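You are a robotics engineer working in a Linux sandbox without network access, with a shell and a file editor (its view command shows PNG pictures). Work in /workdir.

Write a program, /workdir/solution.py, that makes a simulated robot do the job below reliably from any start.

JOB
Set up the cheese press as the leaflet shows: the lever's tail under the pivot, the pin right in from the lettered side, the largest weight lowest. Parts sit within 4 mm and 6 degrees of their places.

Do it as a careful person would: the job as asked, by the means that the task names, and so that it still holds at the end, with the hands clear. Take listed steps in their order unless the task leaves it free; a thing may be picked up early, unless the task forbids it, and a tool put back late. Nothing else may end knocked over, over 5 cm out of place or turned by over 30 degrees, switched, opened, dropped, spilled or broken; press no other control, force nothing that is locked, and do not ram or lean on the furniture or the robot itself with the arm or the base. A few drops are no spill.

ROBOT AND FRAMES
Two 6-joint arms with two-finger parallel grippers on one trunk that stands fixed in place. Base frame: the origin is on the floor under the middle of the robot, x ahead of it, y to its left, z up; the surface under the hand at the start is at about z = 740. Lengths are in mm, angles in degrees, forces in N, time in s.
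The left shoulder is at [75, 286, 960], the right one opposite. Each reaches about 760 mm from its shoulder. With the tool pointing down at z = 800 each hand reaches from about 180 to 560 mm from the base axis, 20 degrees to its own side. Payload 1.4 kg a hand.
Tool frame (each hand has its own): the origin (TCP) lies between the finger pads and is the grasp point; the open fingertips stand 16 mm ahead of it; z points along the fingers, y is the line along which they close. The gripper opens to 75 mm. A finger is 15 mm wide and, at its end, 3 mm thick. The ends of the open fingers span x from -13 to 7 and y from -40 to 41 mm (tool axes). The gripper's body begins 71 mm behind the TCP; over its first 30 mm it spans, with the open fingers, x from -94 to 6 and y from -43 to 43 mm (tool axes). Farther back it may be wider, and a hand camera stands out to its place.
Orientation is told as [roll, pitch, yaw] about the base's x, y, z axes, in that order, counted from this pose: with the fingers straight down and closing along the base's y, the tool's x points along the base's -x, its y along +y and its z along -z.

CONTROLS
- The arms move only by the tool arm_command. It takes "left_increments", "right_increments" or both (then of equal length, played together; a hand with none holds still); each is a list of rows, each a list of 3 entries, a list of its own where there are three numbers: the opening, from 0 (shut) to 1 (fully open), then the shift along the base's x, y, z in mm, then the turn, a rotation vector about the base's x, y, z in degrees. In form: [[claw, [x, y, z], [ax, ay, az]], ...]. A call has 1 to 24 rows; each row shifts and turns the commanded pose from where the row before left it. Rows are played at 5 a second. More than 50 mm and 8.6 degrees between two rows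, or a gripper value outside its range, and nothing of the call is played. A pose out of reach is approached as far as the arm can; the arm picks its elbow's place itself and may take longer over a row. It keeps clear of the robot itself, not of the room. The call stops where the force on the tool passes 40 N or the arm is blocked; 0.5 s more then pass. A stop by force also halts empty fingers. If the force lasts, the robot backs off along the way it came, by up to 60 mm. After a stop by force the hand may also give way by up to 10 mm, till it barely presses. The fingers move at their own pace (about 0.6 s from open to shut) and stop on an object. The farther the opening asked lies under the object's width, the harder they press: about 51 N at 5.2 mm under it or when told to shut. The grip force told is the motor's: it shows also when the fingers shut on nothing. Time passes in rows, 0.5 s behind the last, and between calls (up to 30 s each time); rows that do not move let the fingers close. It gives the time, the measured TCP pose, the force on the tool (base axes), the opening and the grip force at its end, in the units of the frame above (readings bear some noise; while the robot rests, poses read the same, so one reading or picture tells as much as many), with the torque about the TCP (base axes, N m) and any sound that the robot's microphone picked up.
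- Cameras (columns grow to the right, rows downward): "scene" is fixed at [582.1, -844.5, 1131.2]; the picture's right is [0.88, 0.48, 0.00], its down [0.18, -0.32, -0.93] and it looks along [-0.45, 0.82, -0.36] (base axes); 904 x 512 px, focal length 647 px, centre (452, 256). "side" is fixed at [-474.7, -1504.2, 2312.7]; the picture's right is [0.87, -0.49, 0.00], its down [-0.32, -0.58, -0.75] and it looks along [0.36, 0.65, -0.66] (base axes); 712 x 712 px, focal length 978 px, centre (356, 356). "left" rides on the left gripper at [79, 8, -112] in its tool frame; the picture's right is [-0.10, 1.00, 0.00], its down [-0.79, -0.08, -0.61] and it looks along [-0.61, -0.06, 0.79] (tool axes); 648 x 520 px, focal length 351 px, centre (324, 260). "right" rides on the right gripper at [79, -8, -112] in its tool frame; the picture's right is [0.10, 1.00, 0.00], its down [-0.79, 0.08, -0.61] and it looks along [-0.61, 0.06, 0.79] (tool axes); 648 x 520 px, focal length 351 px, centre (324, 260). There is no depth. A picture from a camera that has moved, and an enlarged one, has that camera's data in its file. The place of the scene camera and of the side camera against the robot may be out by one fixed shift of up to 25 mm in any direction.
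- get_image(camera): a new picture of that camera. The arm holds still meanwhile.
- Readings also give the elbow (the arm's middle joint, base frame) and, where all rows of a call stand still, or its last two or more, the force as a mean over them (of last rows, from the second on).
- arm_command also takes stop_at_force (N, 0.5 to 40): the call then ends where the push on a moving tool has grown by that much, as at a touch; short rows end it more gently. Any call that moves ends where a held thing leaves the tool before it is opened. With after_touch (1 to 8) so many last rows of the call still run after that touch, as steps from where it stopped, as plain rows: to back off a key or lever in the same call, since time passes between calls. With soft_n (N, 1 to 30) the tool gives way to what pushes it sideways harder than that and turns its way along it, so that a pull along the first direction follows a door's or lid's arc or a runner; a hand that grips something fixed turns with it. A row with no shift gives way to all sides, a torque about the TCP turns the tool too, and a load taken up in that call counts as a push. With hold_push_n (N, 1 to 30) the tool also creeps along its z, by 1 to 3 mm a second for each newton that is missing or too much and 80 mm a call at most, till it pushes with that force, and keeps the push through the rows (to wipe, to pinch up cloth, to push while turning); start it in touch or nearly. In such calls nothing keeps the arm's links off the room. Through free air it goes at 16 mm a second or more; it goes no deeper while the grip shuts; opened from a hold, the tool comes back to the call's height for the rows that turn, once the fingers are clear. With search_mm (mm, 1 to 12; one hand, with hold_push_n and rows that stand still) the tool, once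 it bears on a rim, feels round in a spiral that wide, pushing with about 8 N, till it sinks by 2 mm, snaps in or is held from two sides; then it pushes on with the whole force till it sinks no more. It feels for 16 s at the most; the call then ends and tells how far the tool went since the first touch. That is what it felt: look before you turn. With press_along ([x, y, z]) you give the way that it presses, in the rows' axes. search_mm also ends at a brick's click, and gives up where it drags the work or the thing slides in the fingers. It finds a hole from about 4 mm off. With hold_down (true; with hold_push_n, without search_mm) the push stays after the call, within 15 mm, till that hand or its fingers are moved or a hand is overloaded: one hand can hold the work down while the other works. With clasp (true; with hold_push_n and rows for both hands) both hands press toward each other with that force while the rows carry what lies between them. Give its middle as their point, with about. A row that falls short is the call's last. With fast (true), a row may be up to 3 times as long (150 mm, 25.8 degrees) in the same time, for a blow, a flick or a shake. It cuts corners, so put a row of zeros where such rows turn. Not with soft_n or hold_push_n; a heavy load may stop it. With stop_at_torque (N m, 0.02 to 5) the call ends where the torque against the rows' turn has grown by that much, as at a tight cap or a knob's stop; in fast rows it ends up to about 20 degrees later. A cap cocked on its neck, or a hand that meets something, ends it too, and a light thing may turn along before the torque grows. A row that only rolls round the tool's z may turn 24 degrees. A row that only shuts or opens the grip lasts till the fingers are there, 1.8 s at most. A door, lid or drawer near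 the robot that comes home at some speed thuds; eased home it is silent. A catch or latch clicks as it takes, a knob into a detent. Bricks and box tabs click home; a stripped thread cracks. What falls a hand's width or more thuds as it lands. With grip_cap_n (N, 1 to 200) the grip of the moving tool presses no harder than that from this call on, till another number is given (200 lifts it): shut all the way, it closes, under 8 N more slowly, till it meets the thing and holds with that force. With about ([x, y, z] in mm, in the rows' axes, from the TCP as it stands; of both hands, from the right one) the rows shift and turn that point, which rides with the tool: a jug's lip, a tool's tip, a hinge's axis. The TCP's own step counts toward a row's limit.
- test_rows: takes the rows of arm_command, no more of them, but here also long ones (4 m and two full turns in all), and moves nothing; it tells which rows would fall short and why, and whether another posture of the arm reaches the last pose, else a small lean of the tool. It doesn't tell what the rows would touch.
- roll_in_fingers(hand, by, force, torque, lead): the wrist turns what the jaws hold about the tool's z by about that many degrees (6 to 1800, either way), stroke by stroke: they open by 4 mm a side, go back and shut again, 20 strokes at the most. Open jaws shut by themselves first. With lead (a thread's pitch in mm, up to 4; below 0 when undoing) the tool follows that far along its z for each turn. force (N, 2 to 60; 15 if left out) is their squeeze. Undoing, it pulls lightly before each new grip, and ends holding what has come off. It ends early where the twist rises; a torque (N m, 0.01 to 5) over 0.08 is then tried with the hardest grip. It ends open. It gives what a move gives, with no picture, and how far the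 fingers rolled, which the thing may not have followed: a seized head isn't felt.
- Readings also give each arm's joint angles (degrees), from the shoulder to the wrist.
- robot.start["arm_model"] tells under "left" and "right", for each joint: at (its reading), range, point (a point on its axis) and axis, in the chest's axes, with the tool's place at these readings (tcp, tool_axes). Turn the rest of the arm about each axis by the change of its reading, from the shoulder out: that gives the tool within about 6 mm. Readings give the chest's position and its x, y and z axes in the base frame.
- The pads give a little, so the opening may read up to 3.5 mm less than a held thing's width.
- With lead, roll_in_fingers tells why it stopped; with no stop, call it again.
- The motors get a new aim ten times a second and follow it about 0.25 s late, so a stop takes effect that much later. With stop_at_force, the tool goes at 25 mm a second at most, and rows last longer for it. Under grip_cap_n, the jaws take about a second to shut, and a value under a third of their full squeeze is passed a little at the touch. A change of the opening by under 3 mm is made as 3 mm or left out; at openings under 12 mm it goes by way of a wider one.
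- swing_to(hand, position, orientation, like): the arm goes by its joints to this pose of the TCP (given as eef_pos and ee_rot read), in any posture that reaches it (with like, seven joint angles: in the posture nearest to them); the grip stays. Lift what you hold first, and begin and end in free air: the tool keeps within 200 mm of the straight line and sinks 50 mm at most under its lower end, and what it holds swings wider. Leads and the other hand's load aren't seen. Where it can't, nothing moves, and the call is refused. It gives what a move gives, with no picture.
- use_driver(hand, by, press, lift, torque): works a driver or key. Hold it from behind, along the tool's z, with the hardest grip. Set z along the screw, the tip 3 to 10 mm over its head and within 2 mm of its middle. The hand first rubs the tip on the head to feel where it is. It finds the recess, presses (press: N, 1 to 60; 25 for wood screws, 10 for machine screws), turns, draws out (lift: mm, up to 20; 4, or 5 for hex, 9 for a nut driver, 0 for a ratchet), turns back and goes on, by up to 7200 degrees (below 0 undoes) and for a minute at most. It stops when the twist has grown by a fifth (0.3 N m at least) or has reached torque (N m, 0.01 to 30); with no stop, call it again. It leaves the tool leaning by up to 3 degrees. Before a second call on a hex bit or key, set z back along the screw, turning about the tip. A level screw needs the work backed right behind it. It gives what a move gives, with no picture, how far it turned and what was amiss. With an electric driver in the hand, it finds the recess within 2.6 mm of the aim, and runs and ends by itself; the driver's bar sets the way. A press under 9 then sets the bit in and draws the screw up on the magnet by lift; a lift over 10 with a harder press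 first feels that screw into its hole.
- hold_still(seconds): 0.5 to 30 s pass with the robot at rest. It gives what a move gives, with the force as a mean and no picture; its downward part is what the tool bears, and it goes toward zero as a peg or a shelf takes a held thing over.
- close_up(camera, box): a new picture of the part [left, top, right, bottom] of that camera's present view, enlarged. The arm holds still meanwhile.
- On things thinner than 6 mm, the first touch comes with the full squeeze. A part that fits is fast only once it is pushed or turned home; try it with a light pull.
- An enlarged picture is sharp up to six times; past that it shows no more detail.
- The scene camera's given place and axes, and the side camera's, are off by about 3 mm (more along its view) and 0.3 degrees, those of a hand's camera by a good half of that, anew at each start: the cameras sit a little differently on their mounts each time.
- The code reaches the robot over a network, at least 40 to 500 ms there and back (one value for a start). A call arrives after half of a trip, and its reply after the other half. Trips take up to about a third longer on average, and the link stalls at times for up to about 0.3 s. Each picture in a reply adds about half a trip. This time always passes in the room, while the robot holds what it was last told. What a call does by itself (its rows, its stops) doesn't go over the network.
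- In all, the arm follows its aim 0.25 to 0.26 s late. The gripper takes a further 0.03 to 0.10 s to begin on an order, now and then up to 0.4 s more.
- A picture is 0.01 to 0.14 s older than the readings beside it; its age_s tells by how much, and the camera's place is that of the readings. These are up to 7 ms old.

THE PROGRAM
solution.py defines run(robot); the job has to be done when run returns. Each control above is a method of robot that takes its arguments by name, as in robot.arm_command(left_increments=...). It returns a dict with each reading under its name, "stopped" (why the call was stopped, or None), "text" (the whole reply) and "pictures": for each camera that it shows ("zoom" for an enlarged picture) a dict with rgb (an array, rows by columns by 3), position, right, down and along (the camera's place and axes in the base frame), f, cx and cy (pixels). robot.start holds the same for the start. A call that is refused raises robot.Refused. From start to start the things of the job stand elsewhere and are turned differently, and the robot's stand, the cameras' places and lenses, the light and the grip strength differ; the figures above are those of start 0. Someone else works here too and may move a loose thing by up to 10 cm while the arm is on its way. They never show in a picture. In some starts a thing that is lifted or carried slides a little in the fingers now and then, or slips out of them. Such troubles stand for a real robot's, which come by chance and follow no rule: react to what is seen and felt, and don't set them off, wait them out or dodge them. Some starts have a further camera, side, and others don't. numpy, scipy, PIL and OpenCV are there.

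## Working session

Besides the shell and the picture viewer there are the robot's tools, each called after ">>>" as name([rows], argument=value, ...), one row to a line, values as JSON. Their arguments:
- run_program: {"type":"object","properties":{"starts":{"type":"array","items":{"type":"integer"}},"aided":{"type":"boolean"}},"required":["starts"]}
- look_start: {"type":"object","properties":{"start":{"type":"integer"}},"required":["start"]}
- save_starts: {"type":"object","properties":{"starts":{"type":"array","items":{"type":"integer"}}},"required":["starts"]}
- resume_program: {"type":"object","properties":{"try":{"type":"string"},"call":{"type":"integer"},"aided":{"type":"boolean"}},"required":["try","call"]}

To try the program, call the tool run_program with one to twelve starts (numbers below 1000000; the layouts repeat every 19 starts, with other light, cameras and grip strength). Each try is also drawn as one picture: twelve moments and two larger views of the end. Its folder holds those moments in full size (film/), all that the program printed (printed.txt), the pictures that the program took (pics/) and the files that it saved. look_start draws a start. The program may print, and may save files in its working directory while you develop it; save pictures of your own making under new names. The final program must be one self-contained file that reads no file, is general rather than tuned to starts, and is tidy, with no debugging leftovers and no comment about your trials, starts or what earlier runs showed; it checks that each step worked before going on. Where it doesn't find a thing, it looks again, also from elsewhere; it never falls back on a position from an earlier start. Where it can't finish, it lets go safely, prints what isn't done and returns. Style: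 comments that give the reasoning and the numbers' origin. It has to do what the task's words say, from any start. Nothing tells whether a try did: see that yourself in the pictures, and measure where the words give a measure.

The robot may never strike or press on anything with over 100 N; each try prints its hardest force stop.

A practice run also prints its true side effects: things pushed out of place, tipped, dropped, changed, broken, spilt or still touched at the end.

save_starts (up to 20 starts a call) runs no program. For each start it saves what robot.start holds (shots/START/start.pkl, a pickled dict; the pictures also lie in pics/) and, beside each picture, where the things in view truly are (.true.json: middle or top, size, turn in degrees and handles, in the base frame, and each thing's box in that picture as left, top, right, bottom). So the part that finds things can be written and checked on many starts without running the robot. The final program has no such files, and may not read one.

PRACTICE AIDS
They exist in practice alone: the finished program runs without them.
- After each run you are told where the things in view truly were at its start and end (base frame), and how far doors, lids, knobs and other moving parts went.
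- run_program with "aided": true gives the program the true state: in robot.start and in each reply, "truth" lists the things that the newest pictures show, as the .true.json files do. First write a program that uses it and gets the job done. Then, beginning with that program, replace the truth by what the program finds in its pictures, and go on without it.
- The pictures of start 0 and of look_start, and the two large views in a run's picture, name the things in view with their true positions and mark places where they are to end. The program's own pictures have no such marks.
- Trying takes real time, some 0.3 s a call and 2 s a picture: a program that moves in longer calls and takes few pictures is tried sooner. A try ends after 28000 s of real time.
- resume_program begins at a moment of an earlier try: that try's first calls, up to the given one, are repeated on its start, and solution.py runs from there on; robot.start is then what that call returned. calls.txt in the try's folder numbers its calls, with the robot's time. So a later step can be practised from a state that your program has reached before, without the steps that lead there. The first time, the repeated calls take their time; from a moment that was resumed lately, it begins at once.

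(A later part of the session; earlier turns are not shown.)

```bash
cd /workdir; cat src/c_chain.py src/d_view.py src/e_belief.py
```

```text
# -------------------------------------------------------------------------------------- kinematics

class Chain:
    """One arm: a turning base, three parallel joints, and a wrist that swings and rolls."""
    USED = [0, 1, 3, 4, 5, 6]   # the third entry of the readings is no joint

    def __init__(self, model, chest):
        self.points = apply(chest, model['point'])[self.USED]
        self.axes = unit(np.array(model['axis'])[self.USED] @ chest[:3, :3].T)
        self.zero = np.array(model['at'])[self.USED]
        self.low, self.high = np.array(model['range'])[self.USED].T
        self.home = chest @ frame(model['tcp'], np.transpose(model['tool_axes']))
        # The last two axes meet in the wrist point.
        self.wrist = self.points[5] + self.axes[5] * ((self.points[4] - self.points[5]) @ self.axes[5])

    def links(self, joints):
        """How each link has moved from the model's posture: (..., 6, 4, 4)."""
        turns = np.asarray(joints) - self.zero
        poses = [np.eye(4)]
        for j in range(6):
            poses.append(poses[-1] @ hinge(self.points[j], self.axes[j], turns[..., j]))
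        return np.stack(poses[1:], -3)

    def tool(self, joints):
        return self.links(joints)[..., 5, :, :] @ self.home

    def lines(self, joints):
        """A point on each joint's axis, and its direction."""
        links = self.links(joints)
        points, axes = (np.einsum('...jab,jb->...ja', links[..., :3, :3], v) for v in (self.points, self.axes))
        return points + links[..., :3, 3], axes

    def solve(self, poses):
        """Joint angles (elbow up) for tool poses, and how many mm of reach are to spare."""
        p, a = self.points, self.axes
        change = poses @ inv(self.home)
        wrist = apply(change, self.wrist)
        ahead = np.cross(a[1], Z)
        aside = np.clip((self.wrist - p[0]) @ a[1] / norm((wrist - p[0])[..., :2]), -1, 1)
        base = angle_about(a[0], ahead, wrist - p[0]) - np.degrees(np.arcsin(aside)) * a[0][2]
        change = hinge(p[0], a[0], -base) @ change
        last = change[..., :3, :3] @ a[5]
        swing = np.degrees(np.arcsin(np.clip(last @ a[1], -1, 1)) - np.arcsin(a[5] @ a[1]))
        swing = swing * np.sign(np.cross(a[4], a[5]) @ a[1])
        swung = hinge(p[4], a[4], swing)
        pitch = angle_about(a[1], swung[..., :3, :3] @ a[5], last)
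        pitched = hinge(p[3], a[1], pitch)
        rest = inv(pitched @ swung) @ change
        roll = angle_about(a[5], a[4], rest[..., :3, :3] @ a[4])
        span = apply(change, self.wrist) - apply(pitched, self.wrist) + p[3] - p[1]
        upper, fore = p[2] - p[1], p[3] - p[2]
        cosine = (norm(span) ** 2 - upper @ upper - fore @ fore) / (2 * norm(upper) * norm(fore))
        elbow = np.degrees(np.arccos(np.clip(cosine, -1, 1))) - angle_about(a[1], upper, fore)
        shoulder = angle_about(a[1], apply(hinge(p[2], a[1], elbow), p[3]) - p[1], span)
        joints = self.zero + np.stack([base, shoulder, elbow, pitch - shoulder - elbow, swing, roll], -1)
        middle = (self.low + self.high) / 2
        return wrap(joints - middle) + middle, norm(upper) + norm(fore) - norm(span)

    def freedom(self, joints):
        """Degrees to the nearest joint limit."""
        return np.minimum(joints - self.low, self.high - joints).min(-1)

    def balls(self, joints):
        """Upper arm, forearm and wrist motors as balls (..., n, 4); sizes as seen in the pictures."""
        links = self.links(joints)
        p = [apply(links[..., j, :, :], self.points[j]) for j in range(6)]
        wrist = apply(links[..., 4, :, :], self.wrist)
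        centres = [p[1] + (p[2] - p[1]) * t for t in (0.4, 0.6, 0.8, 1)]
        centres += [p[2] + (p[3] - p[2]) * t for t in (0.2, 0.4, 0.6, 0.8, 1)]
        centres += [(p[3] + p[4]) / 2, p[4] + (p[4] - wrist) * 0.5, wrist]
        centres = np.stack(centres, -2)
        radii = np.array([35, 35, 40, 55, 45, 32, 32, 35, 45, 40, 42, 35.0])
        return np.concatenate([centres, np.broadcast_to(radii[:, None], centres.shape[:-1] + (1,))], -1)


# ---------------------------------------------------------------------------------------- pictures

def thinned(rows, count):
    """At most so many rows, evenly chosen."""
    return rows[np.linspace(0, len(rows) - 1, min(count, len(rows))).astype(int)]


def hidden(points, eye, solids):
    """Which points the solids (shape, pose, margin) hide from the eye."""
    result = np.zeros(len(points), bool)
    for shape, pose, margin in solids:
        middle, rays = apply(pose, shape.middle) - eye, unit(points - eye)
        near = ~result & (norm(np.cross(rays, middle)) < shape.radius + margin)
        if near.any():
            into = inv(pose)
            result[near] = shape.hides(apply(into, points[near]), apply(into, eye), margin)
    return result


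class View:
    """A picture, with the posture that the arms had when it was taken.  Points are in camera axes."""
    FAINT = 1.5     # a slope of so many Lab units a pixel counts as half an edge; grain stays under 1

    def __init__(self, camera, picture, posture):
        self.camera, self.posture = camera + ' camera', posture
        self.focal, self.centre = picture['f'], np.array([picture['cx'], picture['cy']]) - 0.5
        self.lab = cv2.cvtColor(picture['rgb'].astype(np.float32) / 255, cv2.COLOR_RGB2Lab)
        self.size = np.array(self.lab.shape[1::-1])
        self.cache = {}

    def project(self, points):
        return points[..., :2] * (self.focal / np.maximum(points[..., 2:], 1)) + self.centre

    def shows(self, points):
        pixels = self.project(points)
        return (points[..., 2] > 30) & ((pixels > 3) & (pixels < self.size - 4)).all(-1)

    @staticmethod
    def read(image, pixels, border=cv2.BORDER_CONSTANT):
        """The image's values at rows of pixels."""
        pixels = pixels.astype(np.float32)
        return np.concatenate([cv2.remap(image, pixels[i:i + 30000], None, cv2.INTER_LINEAR, borderMode=border)
                               for i in range(0, len(pixels), 30000)])

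    def smooth(self, blur):
        """The picture blurred, with hue counting for more than shade."""
        return cv2.GaussianBlur(self.lab * np.float32([1, 1.5, 1.5]), (0, 0), blur)

    def field(self, blur):
        """Edge direction as cosine and sine of its double angle, of length 1 at a clear edge."""
        level = round(2 * np.log2(max(blur, 1)))
        if level not in self.cache:
            blur = 2 ** (level / 2)
            image = self.smooth(0.6 * blur)
            u, v = cv2.Sobel(image, -1, 1, 0) / 8, cv2.Sobel(image, -1, 0, 1) / 8
            power = (u * u + v * v).sum(2, keepdims=True) + self.FAINT ** 2 * min(1, 2.5 / blur) ** 2
            field = np.dstack([(u * u - v * v).sum(2), (2 * u * v).sum(2)]) / power
            self.cache[level] = cv2.GaussianBlur(field, (0, 0), 0.5 * blur)
        return self.cache[level]

    def colour(self, name):
        """1 where the picture has the thing's colour."""
        if COLOURS[name] not in self.cache:
            low, high = np.transpose(COLOURS[name])
            lab = cv2.GaussianBlur(self.lab, (0, 0), 1)
            self.cache[COLOURS[name]] = ((lab >= low) & (lab <= high)).all(2).astype(np.float32)
        return self.cache[COLOURS[name]]

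    def edge_near(self, pixels, normals, reach):
        """Offset along each normal of the nearest clear edge, and its clearness from 0 to 1."""
        blur = max(0.7, round(reach / 4, 1))
        if ('smooth', blur) not in self.cache:
            self.cache['smooth', blur] = self.smooth(blur)
        steps = np.linspace(-reach, reach, 21)
        along, across = normals[:, None, ::-1] * [blur, -blur], normals[:, None] * blur
        line = pixels[:, None] + steps[:, None] * normals[:, None]
        rise = sum(sign * self.read(self.cache['smooth', blur], line + sign * across + k * along, cv2.BORDER_REPLICATE)
                   for sign in (1, -1) for k in (-2, 0, 2))
        rise = norm(rise) / 3
        before, at, after = rise[:, :-2], rise[:, 1:-1], rise[:, 2:]
        clear = ((at >= before) & (at > after)) * at ** 2 / (at ** 2 + (4 * self.FAINT) ** 2)
        best = np.arange(len(at)), (clear * np.exp(-2 * (steps[1:-1] / reach) ** 2)).argmax(1)
        vertex = 0.5 * (before - after)[best] / np.minimum((before - 2 * at + after)[best], -1e-6)
        return steps[1:-1][best[1]] + reach / 10 * vertex.clip(-1, 1), clear[best]


class Outline:
    """The edges and the skin of a shape that a picture shows, at a pose in camera axes."""

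    def __init__(self, view, shape, pose, solids=(), count=400):
        edges = shape.edges_from(inv(pose)[:3, 3])
        points, tangents = apply(pose, edges[:, :3]), edges[:, 3:6] @ pose[:3, :3].T
        strides = view.project(points + shape.FINE * tangents) - view.project(points)
        length = np.cumsum(norm(strides) * view.shows(points))
        self.spacing = max(3.0, length[-1] / count)
        keep = np.flatnonzero(np.diff(length // self.spacing, prepend=0))
        eye, itself = np.zeros(3), (shape, pose, -0.3)
        keep = keep[~hidden(points[keep], eye, [itself, *solids])]
        self.points, self.weights = points[keep], edges[keep, 6]
        self.normals = unit(strides[keep, ::-1] * [-1, 1])
        self.doubled = np.c_[self.normals[:, 0] ** 2 - self.normals[:, 1] ** 2, 2 * self.normals.prod(1)]
        self.length = self.spacing * self.weights.sum()     # in pixels
        skin = apply(pose, thinned(shape.paint, count // 2))
        skin = skin[~hidden(skin, eye, [itself])]
        self.skin = skin[view.shows(skin) & ~hidden(skin, eye, solids)]
        self.share = len(self.skin) / max(len(skin), 1)     # so much of the shape is in plain view
        self.view, self.origin = view, pose[:3, 3]

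    def slopes(self, points):
        """How the pixels of points move with a shift and a turn of the shape: (n, 2, 6)."""
        x, y, z = points.T
        pinhole = np.moveaxis([[1 / z, 0 * z, -x / z ** 2], [0 * z, 1 / z, -y / z ** 2]], 2, 0) * self.view.focal
        return np.dstack([pinhole, np.radians(np.cross((points - self.origin)[:, None], pinhole))])

    def normal_slopes(self):
        return np.einsum('ni,nij->nj', self.normals, self.slopes(self.points))

    def edge_score(self, pixels, blur, mask=None):
        """From -1 to 1: how well the edges, put at each row of pixels, lie along those of the picture."""
        field, weights = self.view.read(self.view.field(blur), pixels), self.weights / self.weights.sum()
        if mask is None:
            return field.reshape(len(pixels), -1) @ (self.doubled * weights[:, None]).ravel()
        seen = self.view.read(mask, pixels)
        return (np.einsum('pnk,nk->pn', field, self.doubled) * seen) @ weights / np.sqrt(np.maximum(seen @ weights, 0.2))


class Fit:
    """A thing's pose in camera axes, fitted to a picture from a guess with a covariance."""
    LEAST = 40      # pixels of edge that a fit needs

    def __init__(self, view, name, guess, cov, solids):
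        self.view, self.name, self.solids = view, name, solids
        self.pose, self.quality = guess, 0.0
        self.shape = solids_shape(name, view)
        if self.search(cov) and self.refine(guess, np.linalg.inv(cov)):
            self.judge()

    def trace(self, count):
        self.outline = Outline(self.view, self.shape, self.pose, self.solids, count)
        self.length, self.share = self.outline.length, self.outline.share
        return self.length > self.LEAST

    def search(self, cov):
        """Try poses at random, then ever closer round the best ones in an ever sharper picture."""
        if not self.trace(300):
            return False
        view, outline, random = self.view, self.outline, np.random.default_rng(0)
        root = np.linalg.cholesky(cov)
        _, spreads, axes = np.linalg.svd(outline.normal_slopes() @ root, full_matrices=False)
        spreads, root = spreads / np.sqrt(len(outline.points)), root @ axes.T
        skin = thinned(outline.skin, 30)
        points = np.vstack([outline.points, skin])
        pixels, slopes = view.project(points), (outline.slopes(points) @ root).reshape(-1, len(spreads))
        blur, n = np.clip(spreads[0] / 2.5, 1.4, 8), len(outline.points)
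        tries = 1.4 * random.normal(size=(int(np.clip(150 * np.prod(1 + spreads / blur), 400, 5000)), len(spreads)))
        for blur in np.maximum(blur / 1.6 ** np.arange(2 + int(np.log(blur / 1.4) / np.log(1.6))), 1.4):
            moved = pixels + (tries @ slopes.T).reshape(len(tries), -1, 2)
            score = outline.edge_score(moved[:, :n], blur) - 0.004 * (tries ** 2).sum(1)
            if len(skin):
                score += 0.2 * view.read(view.colour(self.name), moved[:, n:]).mean(1)
            best = tries[np.argsort(-score)[:25]]
            jitter = random.normal(size=(24, *best.shape)) * np.minimum(0.6, 0.5 * blur / (spreads + 1e-9))
            tries = np.vstack([best, *(best + jitter)])
        self.pose = nudged(self.pose, root @ best[0])
        return True

    def refine(self, guess, stiffness):
        """Pull the outline onto the nearest edges; keep the equations for the filter."""
        for reach in (4, 3, 2.5, 2.5):
            if not self.trace(500):
                return False
            outline = self.outline
            # Edges are found to half a pixel, and the models are true to 0.25 mm.
            noise = np.hypot(0.5, 0.25 * self.view.focal / np.median(outline.points[:, 2]))
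            reach *= max(1, noise / 0.8)
            offsets, clear = self.view.edge_near(self.view.project(outline.points), outline.normals, reach)
            weights = outline.weights * clear / (1 + (2.5 * offsets / reach) ** 2) ** 2
            # Neighbours along an edge err alike, so all points together count as 40 at the most.
            weights = np.sqrt(weights / (1 + weights.sum() / 40))[:, None] / noise
            rows = np.linalg.qr(weights * np.c_[outline.normal_slopes(), offsets], mode='r')
            self.slopes, self.offsets, self.at = rows[:6, :6], rows[:6, 6], self.pose
            pull = self.slopes.T @ self.offsets - stiffness @ difference(guess, self.pose)
            self.pose = nudged(self.pose, np.linalg.solve(self.slopes.T @ self.slopes + stiffness, pull))
        self.met = clear * np.exp(-(offsets / (2 * noise)) ** 2)
        return True

    def judge(self):
        view, outline = self.view, self.outline
        self.edges = np.average(self.met, weights=outline.weights)
        self.aligned = outline.edge_score(view.project(outline.points)[None], 1.4)[0]
        self.colour = view.read(view.colour(self.name), view.project(outline.skin)[None]).mean() if len(outline.skin) > 4 else 0.5
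        self.quality = (self.edges + self.aligned) / 2 * min(1, 0.6 + self.colour)


def solids_shape(name, view):
    return hand_shape(view.posture[name][1]) if name in HANDS else SHAPES[name]


# ------------------------------------------------------------------------------------------ belief

def tool_pose(reading, hand):
    turn = Rotation.from_euler('xyz', reading[hand + '_ee_rot'], degrees=True).as_matrix()
    return frame(reading[hand + '_eef_pos'], turn @ DOWN)


def camera_pose(picture):
    return frame(picture['position'], np.transpose([picture['right'], picture['down'], picture['along']]))


def spread(shift, turn):
    """Covariance of a pose from the standard deviations (one or three) of its shift and its turn."""
    return np.diag(np.r_[np.ones(3) * shift, np.ones(3) * turn] ** 2)


class Belief:
    """A Kalman filter over a tree of poses: things, tools and cameras, each given against its parent.

    A tool hangs on its arm's root by the joint readings, which are off by an offset and by a sag that
    grows with the load's lever.  What these two do not explain is the tool's own small pose.
    """
    WOBBLE = spread(1.0, 0.25)  # what was left when such a model was fitted to pictures of the kit
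    GATE = 45.0                 # chi-square of up to six values; past it a measurement is no mere noise

    def __init__(self, start):
        self.chest = frame(start['chest position'], np.transpose(start['chest axes']))
        self.chains = {hand: Chain(start['arm_model'][hand], self.chest) for hand in HANDS}
        self.posture = self.posture_of(start)
        self.mean, self.parent, self.slot, self.cov = {}, {}, {}, np.zeros((0, 0))
        # Spreads follow the task's figures for the cameras and the readings.
        self.set('scene camera', camera_pose(start['pictures']['scene']), spread(15, 0.3))
        for hand, side in HANDS.items():
            self.set(hand + ' root', frame(), spread(6, 0.3))
            self.set(hand + ' offsets', np.zeros(6), spread(1.2, 3))
            self.set(hand + ' sag', np.zeros(6), spread(0.5, 0.5))
            self.set(hand, frame(), self.WOBBLE)
            mount = inv(tool_pose(start, hand)) @ camera_pose(start['pictures'][hand])
            self.set(hand + ' camera', mount, spread(1.8, 0.2), hand)
            # The tool's place is read about right in the middle of the work, whatever the offsets are.
            middle = frame([400, 300 * side, 880], DOWN)
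            twists = self.jacobian(hand, self.chains[hand].solve(middle)[0])
            moves = twists[:3] + np.cross(twists[3:].T, middle[:3, 3]).T
            root = self.slot[hand + ' root'][:3]
            moves[:, root] = 0
            self.transform(root, np.eye(len(self.cov))[root] - moves)

    def posture_of(self, reading):
        """Joint angles and opening of each arm; the pose is read more finely than the joints are."""
        return {hand: (self.chains[hand].solve(tool_pose(reading, hand))[0], reading[hand + '_opening'])
                for hand in HANDS}

    def assume(self, posture):
        """Take up a new posture.

        A tool's own small pose is forgotten over some 15 degrees of joint travel, and a part of it
        (the 0.3 mm of noise in the readings) with any move.
        """
        for hand in HANDS:
            travel = np.abs(posture[hand][0] - self.posture[hand][0]).max()
            kept = 0.95 * np.exp(-travel / 15) if travel > 0.005 else 1.0
            self.mean[hand] = between(frame(), self.mean[hand], kept)
            self.transform(self.slot[hand], kept * np.eye(len(self.cov))[self.slot[hand]])
            self.loosen(hand, (1 - kept ** 2) * self.WOBBLE)
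        self.posture = posture

    def set(self, node, mean, cov, parent=None):
        """Enter a node anew, unrelated to the others."""
        if node not in self.slot:
            self.slot[node] = len(self.cov) + np.arange(6)
            self.cov = block_diag(self.cov, cov)
        self.cov[self.slot[node]] = self.cov[:, self.slot[node]] = 0
        self.mean[node], self.parent[node] = mean, parent
        self.loosen(node, cov)

    def loosen(self, node, cov):
        self.cov[np.ix_(self.slot[node], self.slot[node])] += cov

    def transform(self, slots, rows):
        """Make these errors linear functions of all errors."""
        self.cov[slots] = rows @ self.cov
        self.cov[:, slots] = self.cov @ rows.T

    def copy(self):
        twin = copy.copy(self)
        twin.mean, twin.parent, twin.slot, twin.cov = dict(self.mean), dict(self.parent), dict(self.slot), self.cov.copy()
        return twin

    def things(self):
        return [name for name in self.mean if name in SHAPES]

    def levers(self, hand, joints):
        """The lever of a load at the tool about each joint, in units of 400 mm."""
        points, axes = self.chains[hand].lines(joints)
        return (np.cross(self.chains[hand].tool(joints)[..., None, :3, 3] - points, -Z) * axes).sum(-1) / 400

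    def bent(self, hand, joints):
        """The true joint angles for these readings."""
        return joints + self.mean[hand + ' offsets'] + self.mean[hand + ' sag'] * self.levers(hand, joints)

    def flange(self, hand, joints=None):
        joints = self.posture[hand][0] if joints is None else joints
        return self.mean[hand + ' root'] @ self.chains[hand].tool(self.bent(hand, joints))

    def joints_for(self, hand, poses):
        """The joint readings at which the tool truly has these poses, and the reach to spare."""
        true, spare = self.chains[hand].solve(inv(self.mean[hand + ' root']) @ poses @ inv(self.mean[hand]))
        joints = true - self.mean[hand + ' offsets']
        return joints + true - self.bent(hand, joints), spare

    def parent_pose(self, node):
        return self.flange(node) if node in HANDS else self.pose(self.parent[node])

    def pose(self, node):
        return frame() if node is None else self.parent_pose(node) @ self.mean[node]

    def jacobian(self, node, joints=None):
        """Maps the errors of all nodes to this node's twist about the origin."""
        if node is None:
            return np.zeros((6, len(self.cov)))
        if node in HANDS:
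            joints = self.posture[node][0] if joints is None else joints
            parent, root = self.flange(node, joints), self.mean[node + ' root']
            points, axes = self.chains[node].lines(self.bent(node, joints))
            points, axes = apply(root, points), np.radians(axes @ root[:3, :3].T)
            twists = self.jacobian(node + ' root')
            twists[:, self.slot[node + ' offsets']] = np.c_[np.cross(points, axes), axes].T
            twists[:, self.slot[node + ' sag']] = twists[:, self.slot[node + ' offsets']] * self.levers(node, joints)
        else:
            parent, twists = self.parent_pose(node), self.jacobian(self.parent[node])
        twists[:, self.slot[node]] = twist_map(apply(parent, self.mean[node][:3, 3]), parent[:3, :3])
        return twists

    def relative(self, node, other):
        """A node's pose in another's axes, and the map from all errors to its shift and turn there."""
        pose, base = self.pose(node), self.pose(other)
        twists = self.jacobian(node) - self.jacobian(other)
        return inv(base) @ pose, np.linalg.solve(twist_map(pose[:3, 3], base[:3, :3]), twists)

    def attach(self, node, parent):
        """From now on the node moves with this parent."""
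        self.mean[node], rows = self.relative(node, parent)
        self.parent[node] = parent
        self.transform(self.slot[node], rows)

    def update(self, node, other, at, slopes, offsets, noise):
        """Take in: slopes @ (the node's pose in the other's axes, less `at`) = offsets.  False if unlikely."""
        before = self.mean
        for rounds in range(3):
            pose, rows = self.relative(node, other)
            rows = slopes @ rows
            miss = offsets - slopes @ difference(at, pose) + (rows @ step if rounds else 0)
            weight = np.linalg.inv(rows @ self.cov @ rows.T + noise)
            gain = self.cov @ rows.T @ weight
            step = gain @ miss
            self.mean = {key: (nudged if mean.ndim == 2 else np.add)(mean, step[self.slot[key]])
                         for key, mean in before.items()}
        self.surprise = miss @ weight @ miss
        if self.surprise > self.GATE:
            self.mean = before
            return False
        self.cov = self.cov - gain @ rows @ self.cov
        self.cov = (self.cov + self.cov.T) / 2
        return True

    def observe(self, fit):
        """Take in a fit.  Its edges share errors of light and model, which more edges do not lessen."""
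        distance = norm(fit.at[:3, 3])
        sight = unit(fit.at[:3, 3])
        floor = spread(0.1 + 0.2 * distance / fit.view.focal, np.degrees(0.25 / fit.shape.radius))
        floor[:3, :3] += np.outer(sight, sight) * (0.2 * distance / fit.shape.radius) ** 2
        noise = np.eye(6) + fit.slopes @ floor @ fit.slopes.T
        return self.update(fit.name, fit.view.camera, fit.at, fit.slopes, fit.offsets, noise)

    def constrain(self, node, other, pose, shift, turn):
        """Take in that the node has this pose in the other's axes, within these standard deviations."""
        return self.update(node, other, pose, np.eye(6), np.zeros(6), spread(shift, turn))
```

```bash
cd /workdir; cat src/f_world.py src/g_press.py src/h_planner.py
```

```text
# ------------------------------------------------------------------------------- finding and tracking

class World(Belief):
    """Finds the things in pictures and follows them."""
    GOOD = 0.5      # true fits mostly have a quality over 0.6, chance fits under 0.4
    SURE = 0.35     # the worth of one very good fit of a whole thing, or of two fair ones

    def solids(self, view, skip):
        """All that may stand in the way, in camera axes."""
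        camera = inv(self.pose(view.camera))
        solids = [(SHAPES[name], camera @ self.pose(name), 0.5) for name in self.things() if name != skip]
        for hand in HANDS:
            joints, opening = self.posture[hand]
            solids.append((Balls(self.chains[hand].balls(joints)), camera, 5))
            if hand != skip:
                solids.append((hand_shape(opening), camera @ self.pose(hand), 2 if hand in view.camera else 8))
        return solids + [(TRUNK, camera @ self.chest, 5)]

    def fit(self, view, name):
        pose, rows = self.relative(name, view.camera)
        cov = rows @ self.cov @ rows.T + spread(0.5, 0.4)
        return Fit(view, name, pose, cov, self.solids(view, name))

    def study(self, view):
        """Correct the belief from a picture; gives the fits of all things that should show in it.

        The plainest things go first: they correct the camera and so narrow the search for the rest.
        """
        self.assume(view.posture)
        camera = inv(self.pose(view.camera))
        lengths = {name: Outline(view, SHAPES[name], camera @ self.pose(name), self.solids(view, name), 60).length
                   for name in self.things()}
        names = [name for name in sorted(lengths, key=lengths.get, reverse=True) if lengths[name] > Fit.LEAST]
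        fits = {}
        for name in names + names:
            if name not in fits or not fits[name].taken and any(fit.taken for fit in fits.values()):
                fits[name] = fit = self.fit(view, name)
                fit.taken = fit.quality > self.GOOD and self.observe(fit)
        return fits

    def floor(self, points, skip=None):
        """Height of what lies under these points: table, parts board or the press's board."""
        heights = np.full(points.shape[:-1], TABLE)
        for name, (x0, x1, y, z) in FLOORS.items():
            if name in self.mean and name != skip:
                local = apply(inv(self.pose(name)), points)
                heights[(local[..., 0] > x0) & (local[..., 0] < x1) & (abs(local[..., 1]) < y)] = TABLE + z
        return heights

    def uncovered(self, view, name, height):
        """1 where the picture shows the level at this height, 0 where something known is in the way."""
        camera = self.pose(view.camera)
        pixels = np.stack(np.meshgrid(*(np.arange(2, size, 5) for size in view.size)), -1)
        rays = np.dstack([(pixels - view.centre) / view.focal, np.ones(pixels.shape[:2])])
        depths = (camera[2, 3] - height) / np.maximum(-rays @ camera[2, :3], 0.05)
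        covered = hidden((rays * depths[..., None]).reshape(-1, 3), np.zeros(3), self.solids(view, name))
        return cv2.resize(np.float32(~covered).reshape(depths.shape), tuple(view.size))

    def candidates(self, view, name, rests, low, high):
        """Sweep the thing over a part of the table; gives the few poses that the picture supports best."""
        shape, camera = SHAPES[name], inv(self.pose(view.camera))
        step = np.clip(shape.radius / 11, 2.5, 14)
        places = np.stack(np.meshgrid(*(spaced(a, b, step) for a, b in zip(low, high)), TABLE), -1).reshape(-1, 3)
        if name not in (*FLOORS, 'leaflet'):
            places[:, 2] = self.floor(places)
        mask = self.uncovered(view, name, TABLE + 12 + apply(rests[0], shape.paint)[:, 2].mean())
        tint, found = np.dstack([view.colour(name) * mask, mask]), []
        around = np.vstack([circle(r * shape.radius, 0, 0.7 * shape.radius) for r in (0.2, 0.7)]) + Z * 10
        places = places[view.read(tint, view.project(apply(camera, places[:, None] + around)))[..., 0].any(1)]
        if not len(places):
            return [], step
        origins, cells = apply(camera, places), places[:, :2] // max(120, 1.5 * shape.radius) @ [1, 100]
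        for rest in rests:
            turned = frame(turn=camera[:3, :3]) @ rest
            skin = origins[:, None] + apply(turned, thinned(shape.paint, 16))
            coloured, seen = view.read(tint, view.project(skin)).mean(1).T
            likely = (seen > 0.25) & (coloured > 0.5 * seen)
            for cell in np.unique(cells[likely]):
                chosen = np.flatnonzero((cells == cell) & likely)
                middle = origins[chosen[norm(origins[chosen] - origins[chosen].mean(0)).argmin()]]
                outline = Outline(view, shape, frame(middle) @ turned, count=120)
                if outline.length > Fit.LEAST:
                    pixels = view.project(origins[chosen, None] + outline.points - middle)
                    scores = outline.edge_score(pixels, 0.7 * step * view.focal / norm(middle), mask)
                    scores = scores * np.sqrt(outline.share) + 0.3 * coloured[chosen] / seen[chosen]
                    found += [(scores[i], frame(places[chosen[i]]) @ rest) for i in np.argsort(-scores)[:3]]
        poses = []
        for _, pose in sorted(found, key=lambda entry: -entry[0])[:60]:
            corners = thinned(shape.skin, 8)
            if all(norm(apply(pose, corners) - apply(other, corners)).mean() > 3 * step for other in poses):
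                poses.append(pose)
        return poses[:4], step

    def find(self, name, views, rests, doubt, low=(120, -640), high=(820, 640)):
        """Search the pictures for a thing and enter it where they agree best.

        Doubt is the standard deviation of its height and of its tilt from one of the rests.
        """
        best, most = None, 0
        for view in views:
            self.assume(view.posture)
            poses, step = self.candidates(view, name, rests, low, high)
            for pose in poses:
                twin = self.copy()
                twin.set(name, pose, spread([100, 100, doubt[0]], [doubt[1], doubt[1], 8]))
                # Where it lies in the picture is known to a step, however far off the camera may be.
                twin.constrain(name, view.camera, twin.relative(name, view.camera)[0], [step, step, 3 * step], 90)
                merit = twin.support(view, name, 0.3)
                if merit:
                    merit += sum(twin.support(other, name, 0.15) for other in views if other is not view)
                if merit > most:
                    best, most = twin, merit
            if most > self.SURE:
                break
        if best:
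            vars(self).update(vars(best))
        return best is not None

    def support(self, view, name, least):
        """Take in what a picture shows of one thing, if at least this share of it; gives how much that is worth."""
        self.assume(view.posture)
        fit = self.fit(view, name)
        taken = fit.quality > self.GOOD and fit.share > least and self.observe(fit)
        return (fit.quality - self.GOOD) * fit.share if taken else 0


def upright_rests(name):
    """The thing on its foot, turned in steps that move its rim by about a search step."""
    period = 0 if name in ROUND else 180 if name in ('plunger', 'left board', 'right board') else 360
    step = np.clip(600 / SHAPES[name].radius, 3, 10)
    return [raised(spin(yaw), 9 * (name == 'pin')) for yaw in spaced(0, period, step)[:-1 if period else None]]


def tilted_rests(name):
    """A round thing with one side on something: a board's edge, a peg or another part."""
    poses = [spin(yaw) @ frame(turn=tilt * X) for tilt in (12, 24, 36) for yaw in range(0, 360, 30)]
    return [raised(pose, -apply(pose, SHAPES[name].skin)[:, 2].min() - 4) for pose in poses]


# --------------------------------------------------------------------------- grips and places of the parts

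ORDER = ('pan', 'plate', 'mold', 'follower', 'plunger', 'lever', 'pin', *WEIGHTS)     # the leaflet's steps
# The stack on the press's axis: what a part sits in, the height of its foot over the table, how deep it
# goes in, and the gap round it.
STACK = {'pan': ('base', 22, 9, 1.0), 'plate': ('pan', 26.5, 14, 1.5), 'mold': ('plate', 31.6, 15.5, 1.3),
         'follower': ('mold', 76.4, 23.5, 1.0), 'plunger': ('follower', 88.7, 24, 0.5)}
PIVOT = np.array([-83.0, 0, 0])     # under the pivot, in the base's axes
HOLE = np.array([0, 0, 62.0])       # the middle of the plunger's holes, in its axes
PAD = np.array([-2.0, 0, 9])        # the middle of the finger pads, in the tool's axes
TIPS = np.array([[5.3, 0, 15.8], [-5.6, 0, 15.8]])
HOVER = 48.0                        # from so far the fingertips clear the top of any part by 10 mm

Grip = namedtuple('Grip', 'pose width cost')    # the tool's pose in the part's axes


def pinches(place, closing, width, cost=0.0):
    """Grips whose fingertips come down to a place: either way round, and leaning more or less to reach far."""
    grips = []
    for y in (closing, -closing):
        for lean in (-15, 0, 12, 22, 30, 37, 43, 48, 55):
            axes = np.transpose([np.cross(y, -Z), y, -Z]) @ rot(-lean * Y)
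            depth = ((TIPS - PAD) @ axes[2]).min()
            grips.append(Grip(frame(place - depth * Z - axes @ PAD, axes), width, cost + (lean / 40) ** 2))
    return grips


# Wide parts are taken by their wall.  The lever balances near x = 55, and the pin must be held far back
# on its head if the fingers are not to meet the plunger first.
GRIPS = {'pan': pinches([0, 60.6, 6.5], Y, 3.2), 'plate': pinches([0, 49.5, 10], Y, 3),
         'mold': pinches([0, 44.85, 52], Y, 3.7), 'follower': pinches([0, 0, 18], Y, 40),
         'plunger': pinches([0, 0, 48], Y, 34) + pinches([0, 0, 40], X, 28, 0.7),
         'lever': [grip for x in (40, 55, 70, 85, 100, 115) for grip in pinches([x, 0, 10], Y, 16, ((x - 55) / 35) ** 2)],
         'pin': [grip for x in (-9, -12, -15, -18) for grip in pinches([x, 0, -6], Y, 20.8, ((x + 9) / 7) ** 2)],
         **{name: pinches([0, 0, 2.5], Y, 2 * radius) for name, radius in WEIGHTS.items()}}


def opening_to_take(width):
    return min(75, width + 18)


def opening_to_leave(width):
    """A finger outside the plate's wall has only 4 mm of room in the pan."""
    return min(75, width + (6 if width < 10 else 12))


def backed(tools, distance):
    """Tool poses drawn back from a grip: upwards, as far as the plane between the fingers allows."""
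    y, z = tools[..., :3, 1], tools[..., :3, 2]
    tools = tools.copy()
    tools[..., :3, 3] += distance * unit(Z - y * y[..., 2:] - 0.05 * z)
    return tools


def likenesses(name):
    """Turns after which a part looks the same."""
    if name == 'pin':
        return hinge(np.zeros(3), X, np.arange(0, 360, 60))
    return spin(np.arange(0, 360, 15 if name in ROUND else 180 if name == 'plunger' else 360))


def liberties(name):
    """Turns that do not matter once a part is in its place, and what each costs."""
    if name == 'pin':
        rolls = np.arange(-45, 46, 15)
        return hinge(np.zeros(3), X, rolls), abs(rolls) / 15
    turns = likenesses(name) if name in ROUND else frame()[None]
    return turns, np.zeros(len(turns))


# A part passes its stops in turn.  It leaves one when its leading point is within the slack along each of
# its axes.  At a tight stop it may be in touch, and must not be pushed for long.
Stop = namedtuple('Stop', 'pose point slack tight')
LOOSE = 4.0     # slack in a direction that does not matter, or in which the part is guided anyway


def approach(seat, depth, gap, point=(0, 0, 0), out=Z):
    """Stops on a straight way into a hole of this depth, with this gap across.

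    The steps shrink towards the mouth, which gives the arm's error time to die down.  Within the
    hole they are so short that a jam brings no more than some 20 N.
    """
    def stop(distance, across, along, tight):
        return Stop(seat @ frame(distance * out), np.array(point, float), np.where(out, along, across), tight)

    gate = np.minimum(0.25 + 0.35 * np.asarray(gap), LOOSE)
    outside = [stop(depth + 20, 8, 8, False), stop(depth + 11, gate + 2.5, 3, False),
               stop(depth + 6, gate + 1, 2.5, False), stop(depth + 2.5, gate, 1.6, False)]
    inside = spaced(max(depth - 4, -1), -1, 7)
    return outside + [stop(distance, LOOSE, 2.4, True) for distance in inside]


def route_home(world, name):
    """The stops by which a part goes to its place, as the press stands now; the last lies 1 mm too deep."""
    base = world.pose('base')
    if name in STACK:
        below, height, depth, gap = STACK[name]
        # Use some of the gap to come back towards the axis, so that errors do not add up.
        place = world.relative(below, 'base')[0][:3, 3] * [1, 1, 0]
        place -= unit(place) * min(norm(place), 0.2 * gap)
        return approach(base @ frame(place + Z * height) @ spin(angle_about(Z, X, place - PIVOT)), depth, gap)
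    if name in WEIGHTS:
        height = 26 + 14 * list(WEIGHTS).index(name)
        return approach(world.pose('lever') @ frame([SPIKE, 0, height]), 74 - height, 2.0)
    plunger = world.relative('plunger', 'base')[0]
    if name == 'pin':
        return approach(base @ plunger @ frame(HOLE - 17 * Y, 90 * Z), 42, 1.5, 42 * X, -X)
    # The lever drops into the fork with its tail short of the post.  Then it slides under the pivot with
    # its tail 4 degrees down, which leaves 5 mm above and below, and levels out.
    place = apply(plunger, HOLE) - 12 * Z
    fork, seat = (base @ frame(place, yaw * Z) for yaw in (yaw_of(plunger), angle_about(Z, X, place - PIVOT)))
    dipped, hole = seat @ frame(3 * Z, -4 * Y), np.zeros(3)
    return [*approach(fork @ frame([35, 0, 9]), 17, [LOOSE, 0.7, 0], -35 * X),
            *approach(dipped @ frame(9 * X), 18, [0, 1.0, LOOSE], -97 * X, X)[2:],
            Stop(seat @ frame(2 * Z, -2 * Y), hole, np.array([0.7, LOOSE, 2.4]), False),
            Stop(seat @ frame(-Z, -Y), hole, np.array([2, LOOSE, 2.4]), True)]


def route_down(spot):
    """The stops by which a part is put down in the open."""
    return [Stop(raised(spot, height), np.zeros(3), np.array([8, 8, slack]), height < 0)
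            for height, slack in ((25, 8), (5, 3), (-1, 2.4))]


# ---------------------------------------------------------------------------------------- planning

# A part goes home, turned by `pose`, or it is put down at `pose` to be taken again in another grip.
Plan = namedtuple('Plan', 'cost hand grip likeness home pose')


class Planner:
    """Chooses hands, grips and ways.  A cost of 1 is a slight drawback; one of 4 is near the limit."""
    REGRIP = 7.0    # the cost of putting a part down on the way
    WIDE = 20.0     # room wanted in passing: the arm's error, and the corners that it cuts

    def __init__(self, world):
        self.world, self.fixtures = world, [(TRUNK, world.chest)]

    def obstacles(self, skip):
        return self.fixtures + [(SHAPES[name], self.world.pose(name)) for name in self.world.things() if name != skip]

    @staticmethod
    def gaps(balls, obstacles):
        """Room round each ball (..., 4), told up to 30 mm."""
        centres, radii = balls[..., :3].reshape(-1, 3), balls[..., 3].ravel()
        gaps = np.minimum(centres[:, 2] - TABLE - radii, 30)
        for shape, pose in obstacles:
            near = norm(centres - apply(pose, shape.middle)) < shape.radius + radii + 30
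            if near.any():
                gaps[near] = np.minimum(gaps[near], shape.distance(apply(inv(pose), centres[near])) - radii[near])
        return gaps.reshape(balls.shape[:-1])

    def body(self, hand, joints, carried):
        """The arm's balls, with those that its tool carries, at these joint readings."""
        world, chain = self.world, self.world.chains[hand]
        true = world.bent(hand, joints)
        balls = np.concatenate([chain.balls(true), np.broadcast_to(carried, true.shape[:-1] + carried.shape)], -2)
        balls[..., -len(carried):, :3] = apply(chain.tool(true), carried[:, :3])
        balls[..., :3] = apply(world.mean[hand + ' root'], balls[..., :3])
        return balls

    def strain(self, hand, tools):
        """The cost of holding the tool at these poses, for the joints' limits and the arm's reach."""
        joints, spare = self.world.joints_for(hand, tools)
        freedom = self.world.chains[hand].freedom(joints)
        cost = ((15 - freedom).clip(0) / 7) ** 2 + ((35 - spare).clip(0) / 16) ** 2
        return np.where((freedom < 2.5) | (spare < 4), np.inf, cost), joints

    def handling(self, hand, name, routes, grips, opening):
        """The cost of each route (r, s, 4, 4) of a part in each grip, with the move to or from its last pose."""
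        costs, obstacles = np.full((len(routes), len(grips)), np.inf), self.obstacles(name)
        for index, grip in enumerate(grips):
            tools = routes @ grip.pose
            strain, joints = self.strain(hand, np.concatenate([tools, backed(tools[:, -1:], HOVER)], 1))
            able = np.isfinite(strain).all(1)
            if able.any():
                carried = hand_balls(opening(grip.width), HANDS[hand])
                balls = self.body(hand, joints[able], carried)
                gaps = self.gaps(balls, obstacles)
                if opening is opening_to_take:
                    own = SHAPES[name].distance(apply(grip.pose, carried[:, :3])) - carried[:, 3]
                    gaps[..., -len(own):] = np.minimum(gaps[..., -len(own):], own + 5)
                # The fingertips are steered by sight; the farther a part is from them, the more room it needs.
                far = norm(balls[0, 0, :, :3] - apply(tools[able][0, 0], TIPS[0]))
                wanted, least = np.minimum(0.15 * far - 1, self.WIDE), np.minimum(0.04 * far - 2, 5)
                lack = ((wanted - gaps) / (wanted - least)).max((1, 2)).clip(0)
                costs[able, index] = np.where(lack > 1, np.inf, 4 * lack ** 2 + strain[able].max(1))
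        return costs

    def spots(self, name):
        """Poses in which a part can stand firmly on the boards or on the table between them."""
        world, shape = self.world, SHAPES[name]
        covered = np.vstack([apply(world.pose(floor), SHAPES[floor].skin) for floor in FLOORS if floor in world.mean])
        low, high = covered.min(0) + 25, covered.max(0) - 25
        places = np.stack(np.meshgrid(spaced(low[0], high[0], 35), spaced(low[1], high[1], 35), 0), -1).reshape(-1, 3)
        places[:, 2] = world.floor(places)
        level = world.floor(places[:, None] + circle(min(shape.radius, 45), 0, 15)) == places[:, 2:]
        rests = spin(np.arange(0, 360, 20)) @ frame(-np.r_[shape.middle[:2], shape.skin[:, 2].min()])
        poses = np.array([frame(place) @ rest for place in places[level.all(1)] for rest in rests])
        # Raised by 15 mm, a part is still within 12 mm of any block that it would stand on or touch.
        skin = apply(poses, thinned(shape.skin, 120)) + 15 * Z
        bounds = ConvexHull(covered[:, :2]).equations
        within = (skin[..., :2] @ bounds[:, :2].T + bounds[:, 2]).max((1, 2)) < -5
        return poses[within & (self.gaps(np.insert(skin, 3, 0, -1), self.obstacles(name)).min(1) > 12)]

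    def choose(self, name, holder=None, home=True):
        """The best way on for a part that lies about, or that a hand holds in a grip (hand, grip)."""
        world, grips, like = self.world, GRIPS[name], likenesses(name)
        starts = {}     # for each hand: grips, their costs at the start, and the likenesses that give those
        if holder:
            starts[holder[0]] = [holder[1]], np.zeros(1), like[:1]
        for hand in () if holder else HANDS:
            costs = self.handling(hand, name, (world.pose(name) @ like)[:, None], grips, opening_to_take)
            starts[hand] = grips, costs.min(0) + [grip.cost for grip in grips], like[costs.argmin(0)]

        def best(routes, extras, poses, home):
            plans = [Plan(np.inf, *[None] * 5)]
            for hand, (grips, costs, likes) in starts.items():
                able = np.flatnonzero(np.isfinite(costs))
                totals = self.handling(hand, name, routes, [grips[i] for i in able], opening_to_leave)
                totals += costs[able] + extras[:, None]
                if totals.size:
                    route, grip = np.unravel_index(totals.argmin(), totals.shape)
                    plans.append(Plan(totals.min(), hand, grips[able[grip]], likes[able[grip]], home, poses[route]))
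            return min(plans, key=lambda plan: plan.cost)

        plans = []
        if home:
            turns, extras = liberties(name)
            routes = thinned(np.array([stop.pose for stop in route_home(world, name)]), 4) @ turns[:, None]
            plans.append(best(routes, extras, turns, True))
        if not home or plans[0].cost > self.REGRIP:
            spots = self.spots(name)[:, None]
            onward = np.full(len(spots), np.inf if home else 0)
            for hand in HANDS if home else ():
                ends = (self.handling(hand, name, routes, grips, opening_to_leave) + extras[:, None]).min(0)
                able = np.flatnonzero(np.isfinite(ends))
                again = self.handling(hand, name, spots, [grips[i] for i in able], opening_to_take)
                totals = again + ends[able] + [grips[i].cost for i in able]
                onward = np.minimum(onward, totals.min(1, initial=np.inf))
            spots, onward = spots[np.isfinite(onward)], onward[np.isfinite(onward)]
            way = norm(spots[:, 0, :3, 3] - world.pose(name)[:3, 3]) / 1000
            plans.append(best(spots, onward + way + self.REGRIP, spots[:, 0], False))
        plan = min(plans, key=lambda plan: plan.cost)
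        if not np.isfinite(plan.cost):
            raise Failure(f'no hand can reach the {name} and bring it on')
        return plan

    def way(self, hand, tool, opening, load=None):
        """Joint readings by way of which the tool comes to a pose: the lowest clear ones, or the least tight."""
        world, chain = self.world, self.world.chains[hand]
        other = next(name for name in HANDS if name != hand)
        parked = self.body(other, world.posture[other][0], hand_balls(75, HANDS[other]))
        obstacles = self.obstacles(load) + [(Balls(parked), frame())]
        carried = np.vstack([hand_balls(width, HANDS[hand]) for width in {opening, round(world.posture[hand][1])}])
        if load:
            skin = apply(world.relative(load, hand)[0], thinned(SHAPES[load].skin, 150))
            carried = np.vstack([carried, np.insert(skin, 3, 0, -1)])
        tools = np.array([world.pose(hand), tool])

        def lifted(pose, pull, height):
            """Joint readings for the pose at a height, leaning outwards if it is hard to reach there."""
            pose = frame([pull, 0, height - pose[2, 3]]) @ pose
            leans = np.arange(0, 41, 5)
            axis = unit(np.cross(pose[:3, 3] - chain.points[0], Z))
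            strain, joints = self.strain(hand, hinge(pose[:3, 3], axis, leans) @ pose)
            return joints[(strain + (leans / 20) ** 2).argmin()] if np.isfinite(strain).any() else None

        ends = np.array([world.posture[hand][0], world.joints_for(hand, tool)[0].clip(chain.low + 2, chain.high - 2)])
        end_balls = self.body(hand, ends, carried)
        end_gaps = self.gaps(end_balls, obstacles)
        ways, top = [ends], tools[:, 2, 3].max()
        for pull in (0, -50, 50, -100):
            for height in np.arange(top, max(top + 70, 1040), 22):
                ups = [lifted(pose, pull, height) for pose in tools]
                if all(up is not None for up in ups):
                    ways.append(np.array([ends[0], *ups, ends[1]]))
        best, least = None, np.inf
        for way in ways:
            joints = np.vstack([np.linspace(a, b, 2 + int(abs(b - a).max() / 2)) for a, b in zip(way, way[1:])])
            balls = self.body(hand, joints, carried)
            # Near either end a ball needs no more room than it has there.
            wanted = (end_gaps[:, None] - 2 + 0.3 * (norm(balls[..., :3] - end_balls[:, None, :, :3]) - 40).clip(0)).min(0)
            lack = (np.minimum(wanted, self.WIDE) - self.gaps(balls, obstacles)).max()
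            if lack < least - 1:
                best, least = way, lack
            if least < 1:
                break
        if least > 0.75 * self.WIDE:
            raise Failure(f'the {hand} arm has no clear way')
        return best
```

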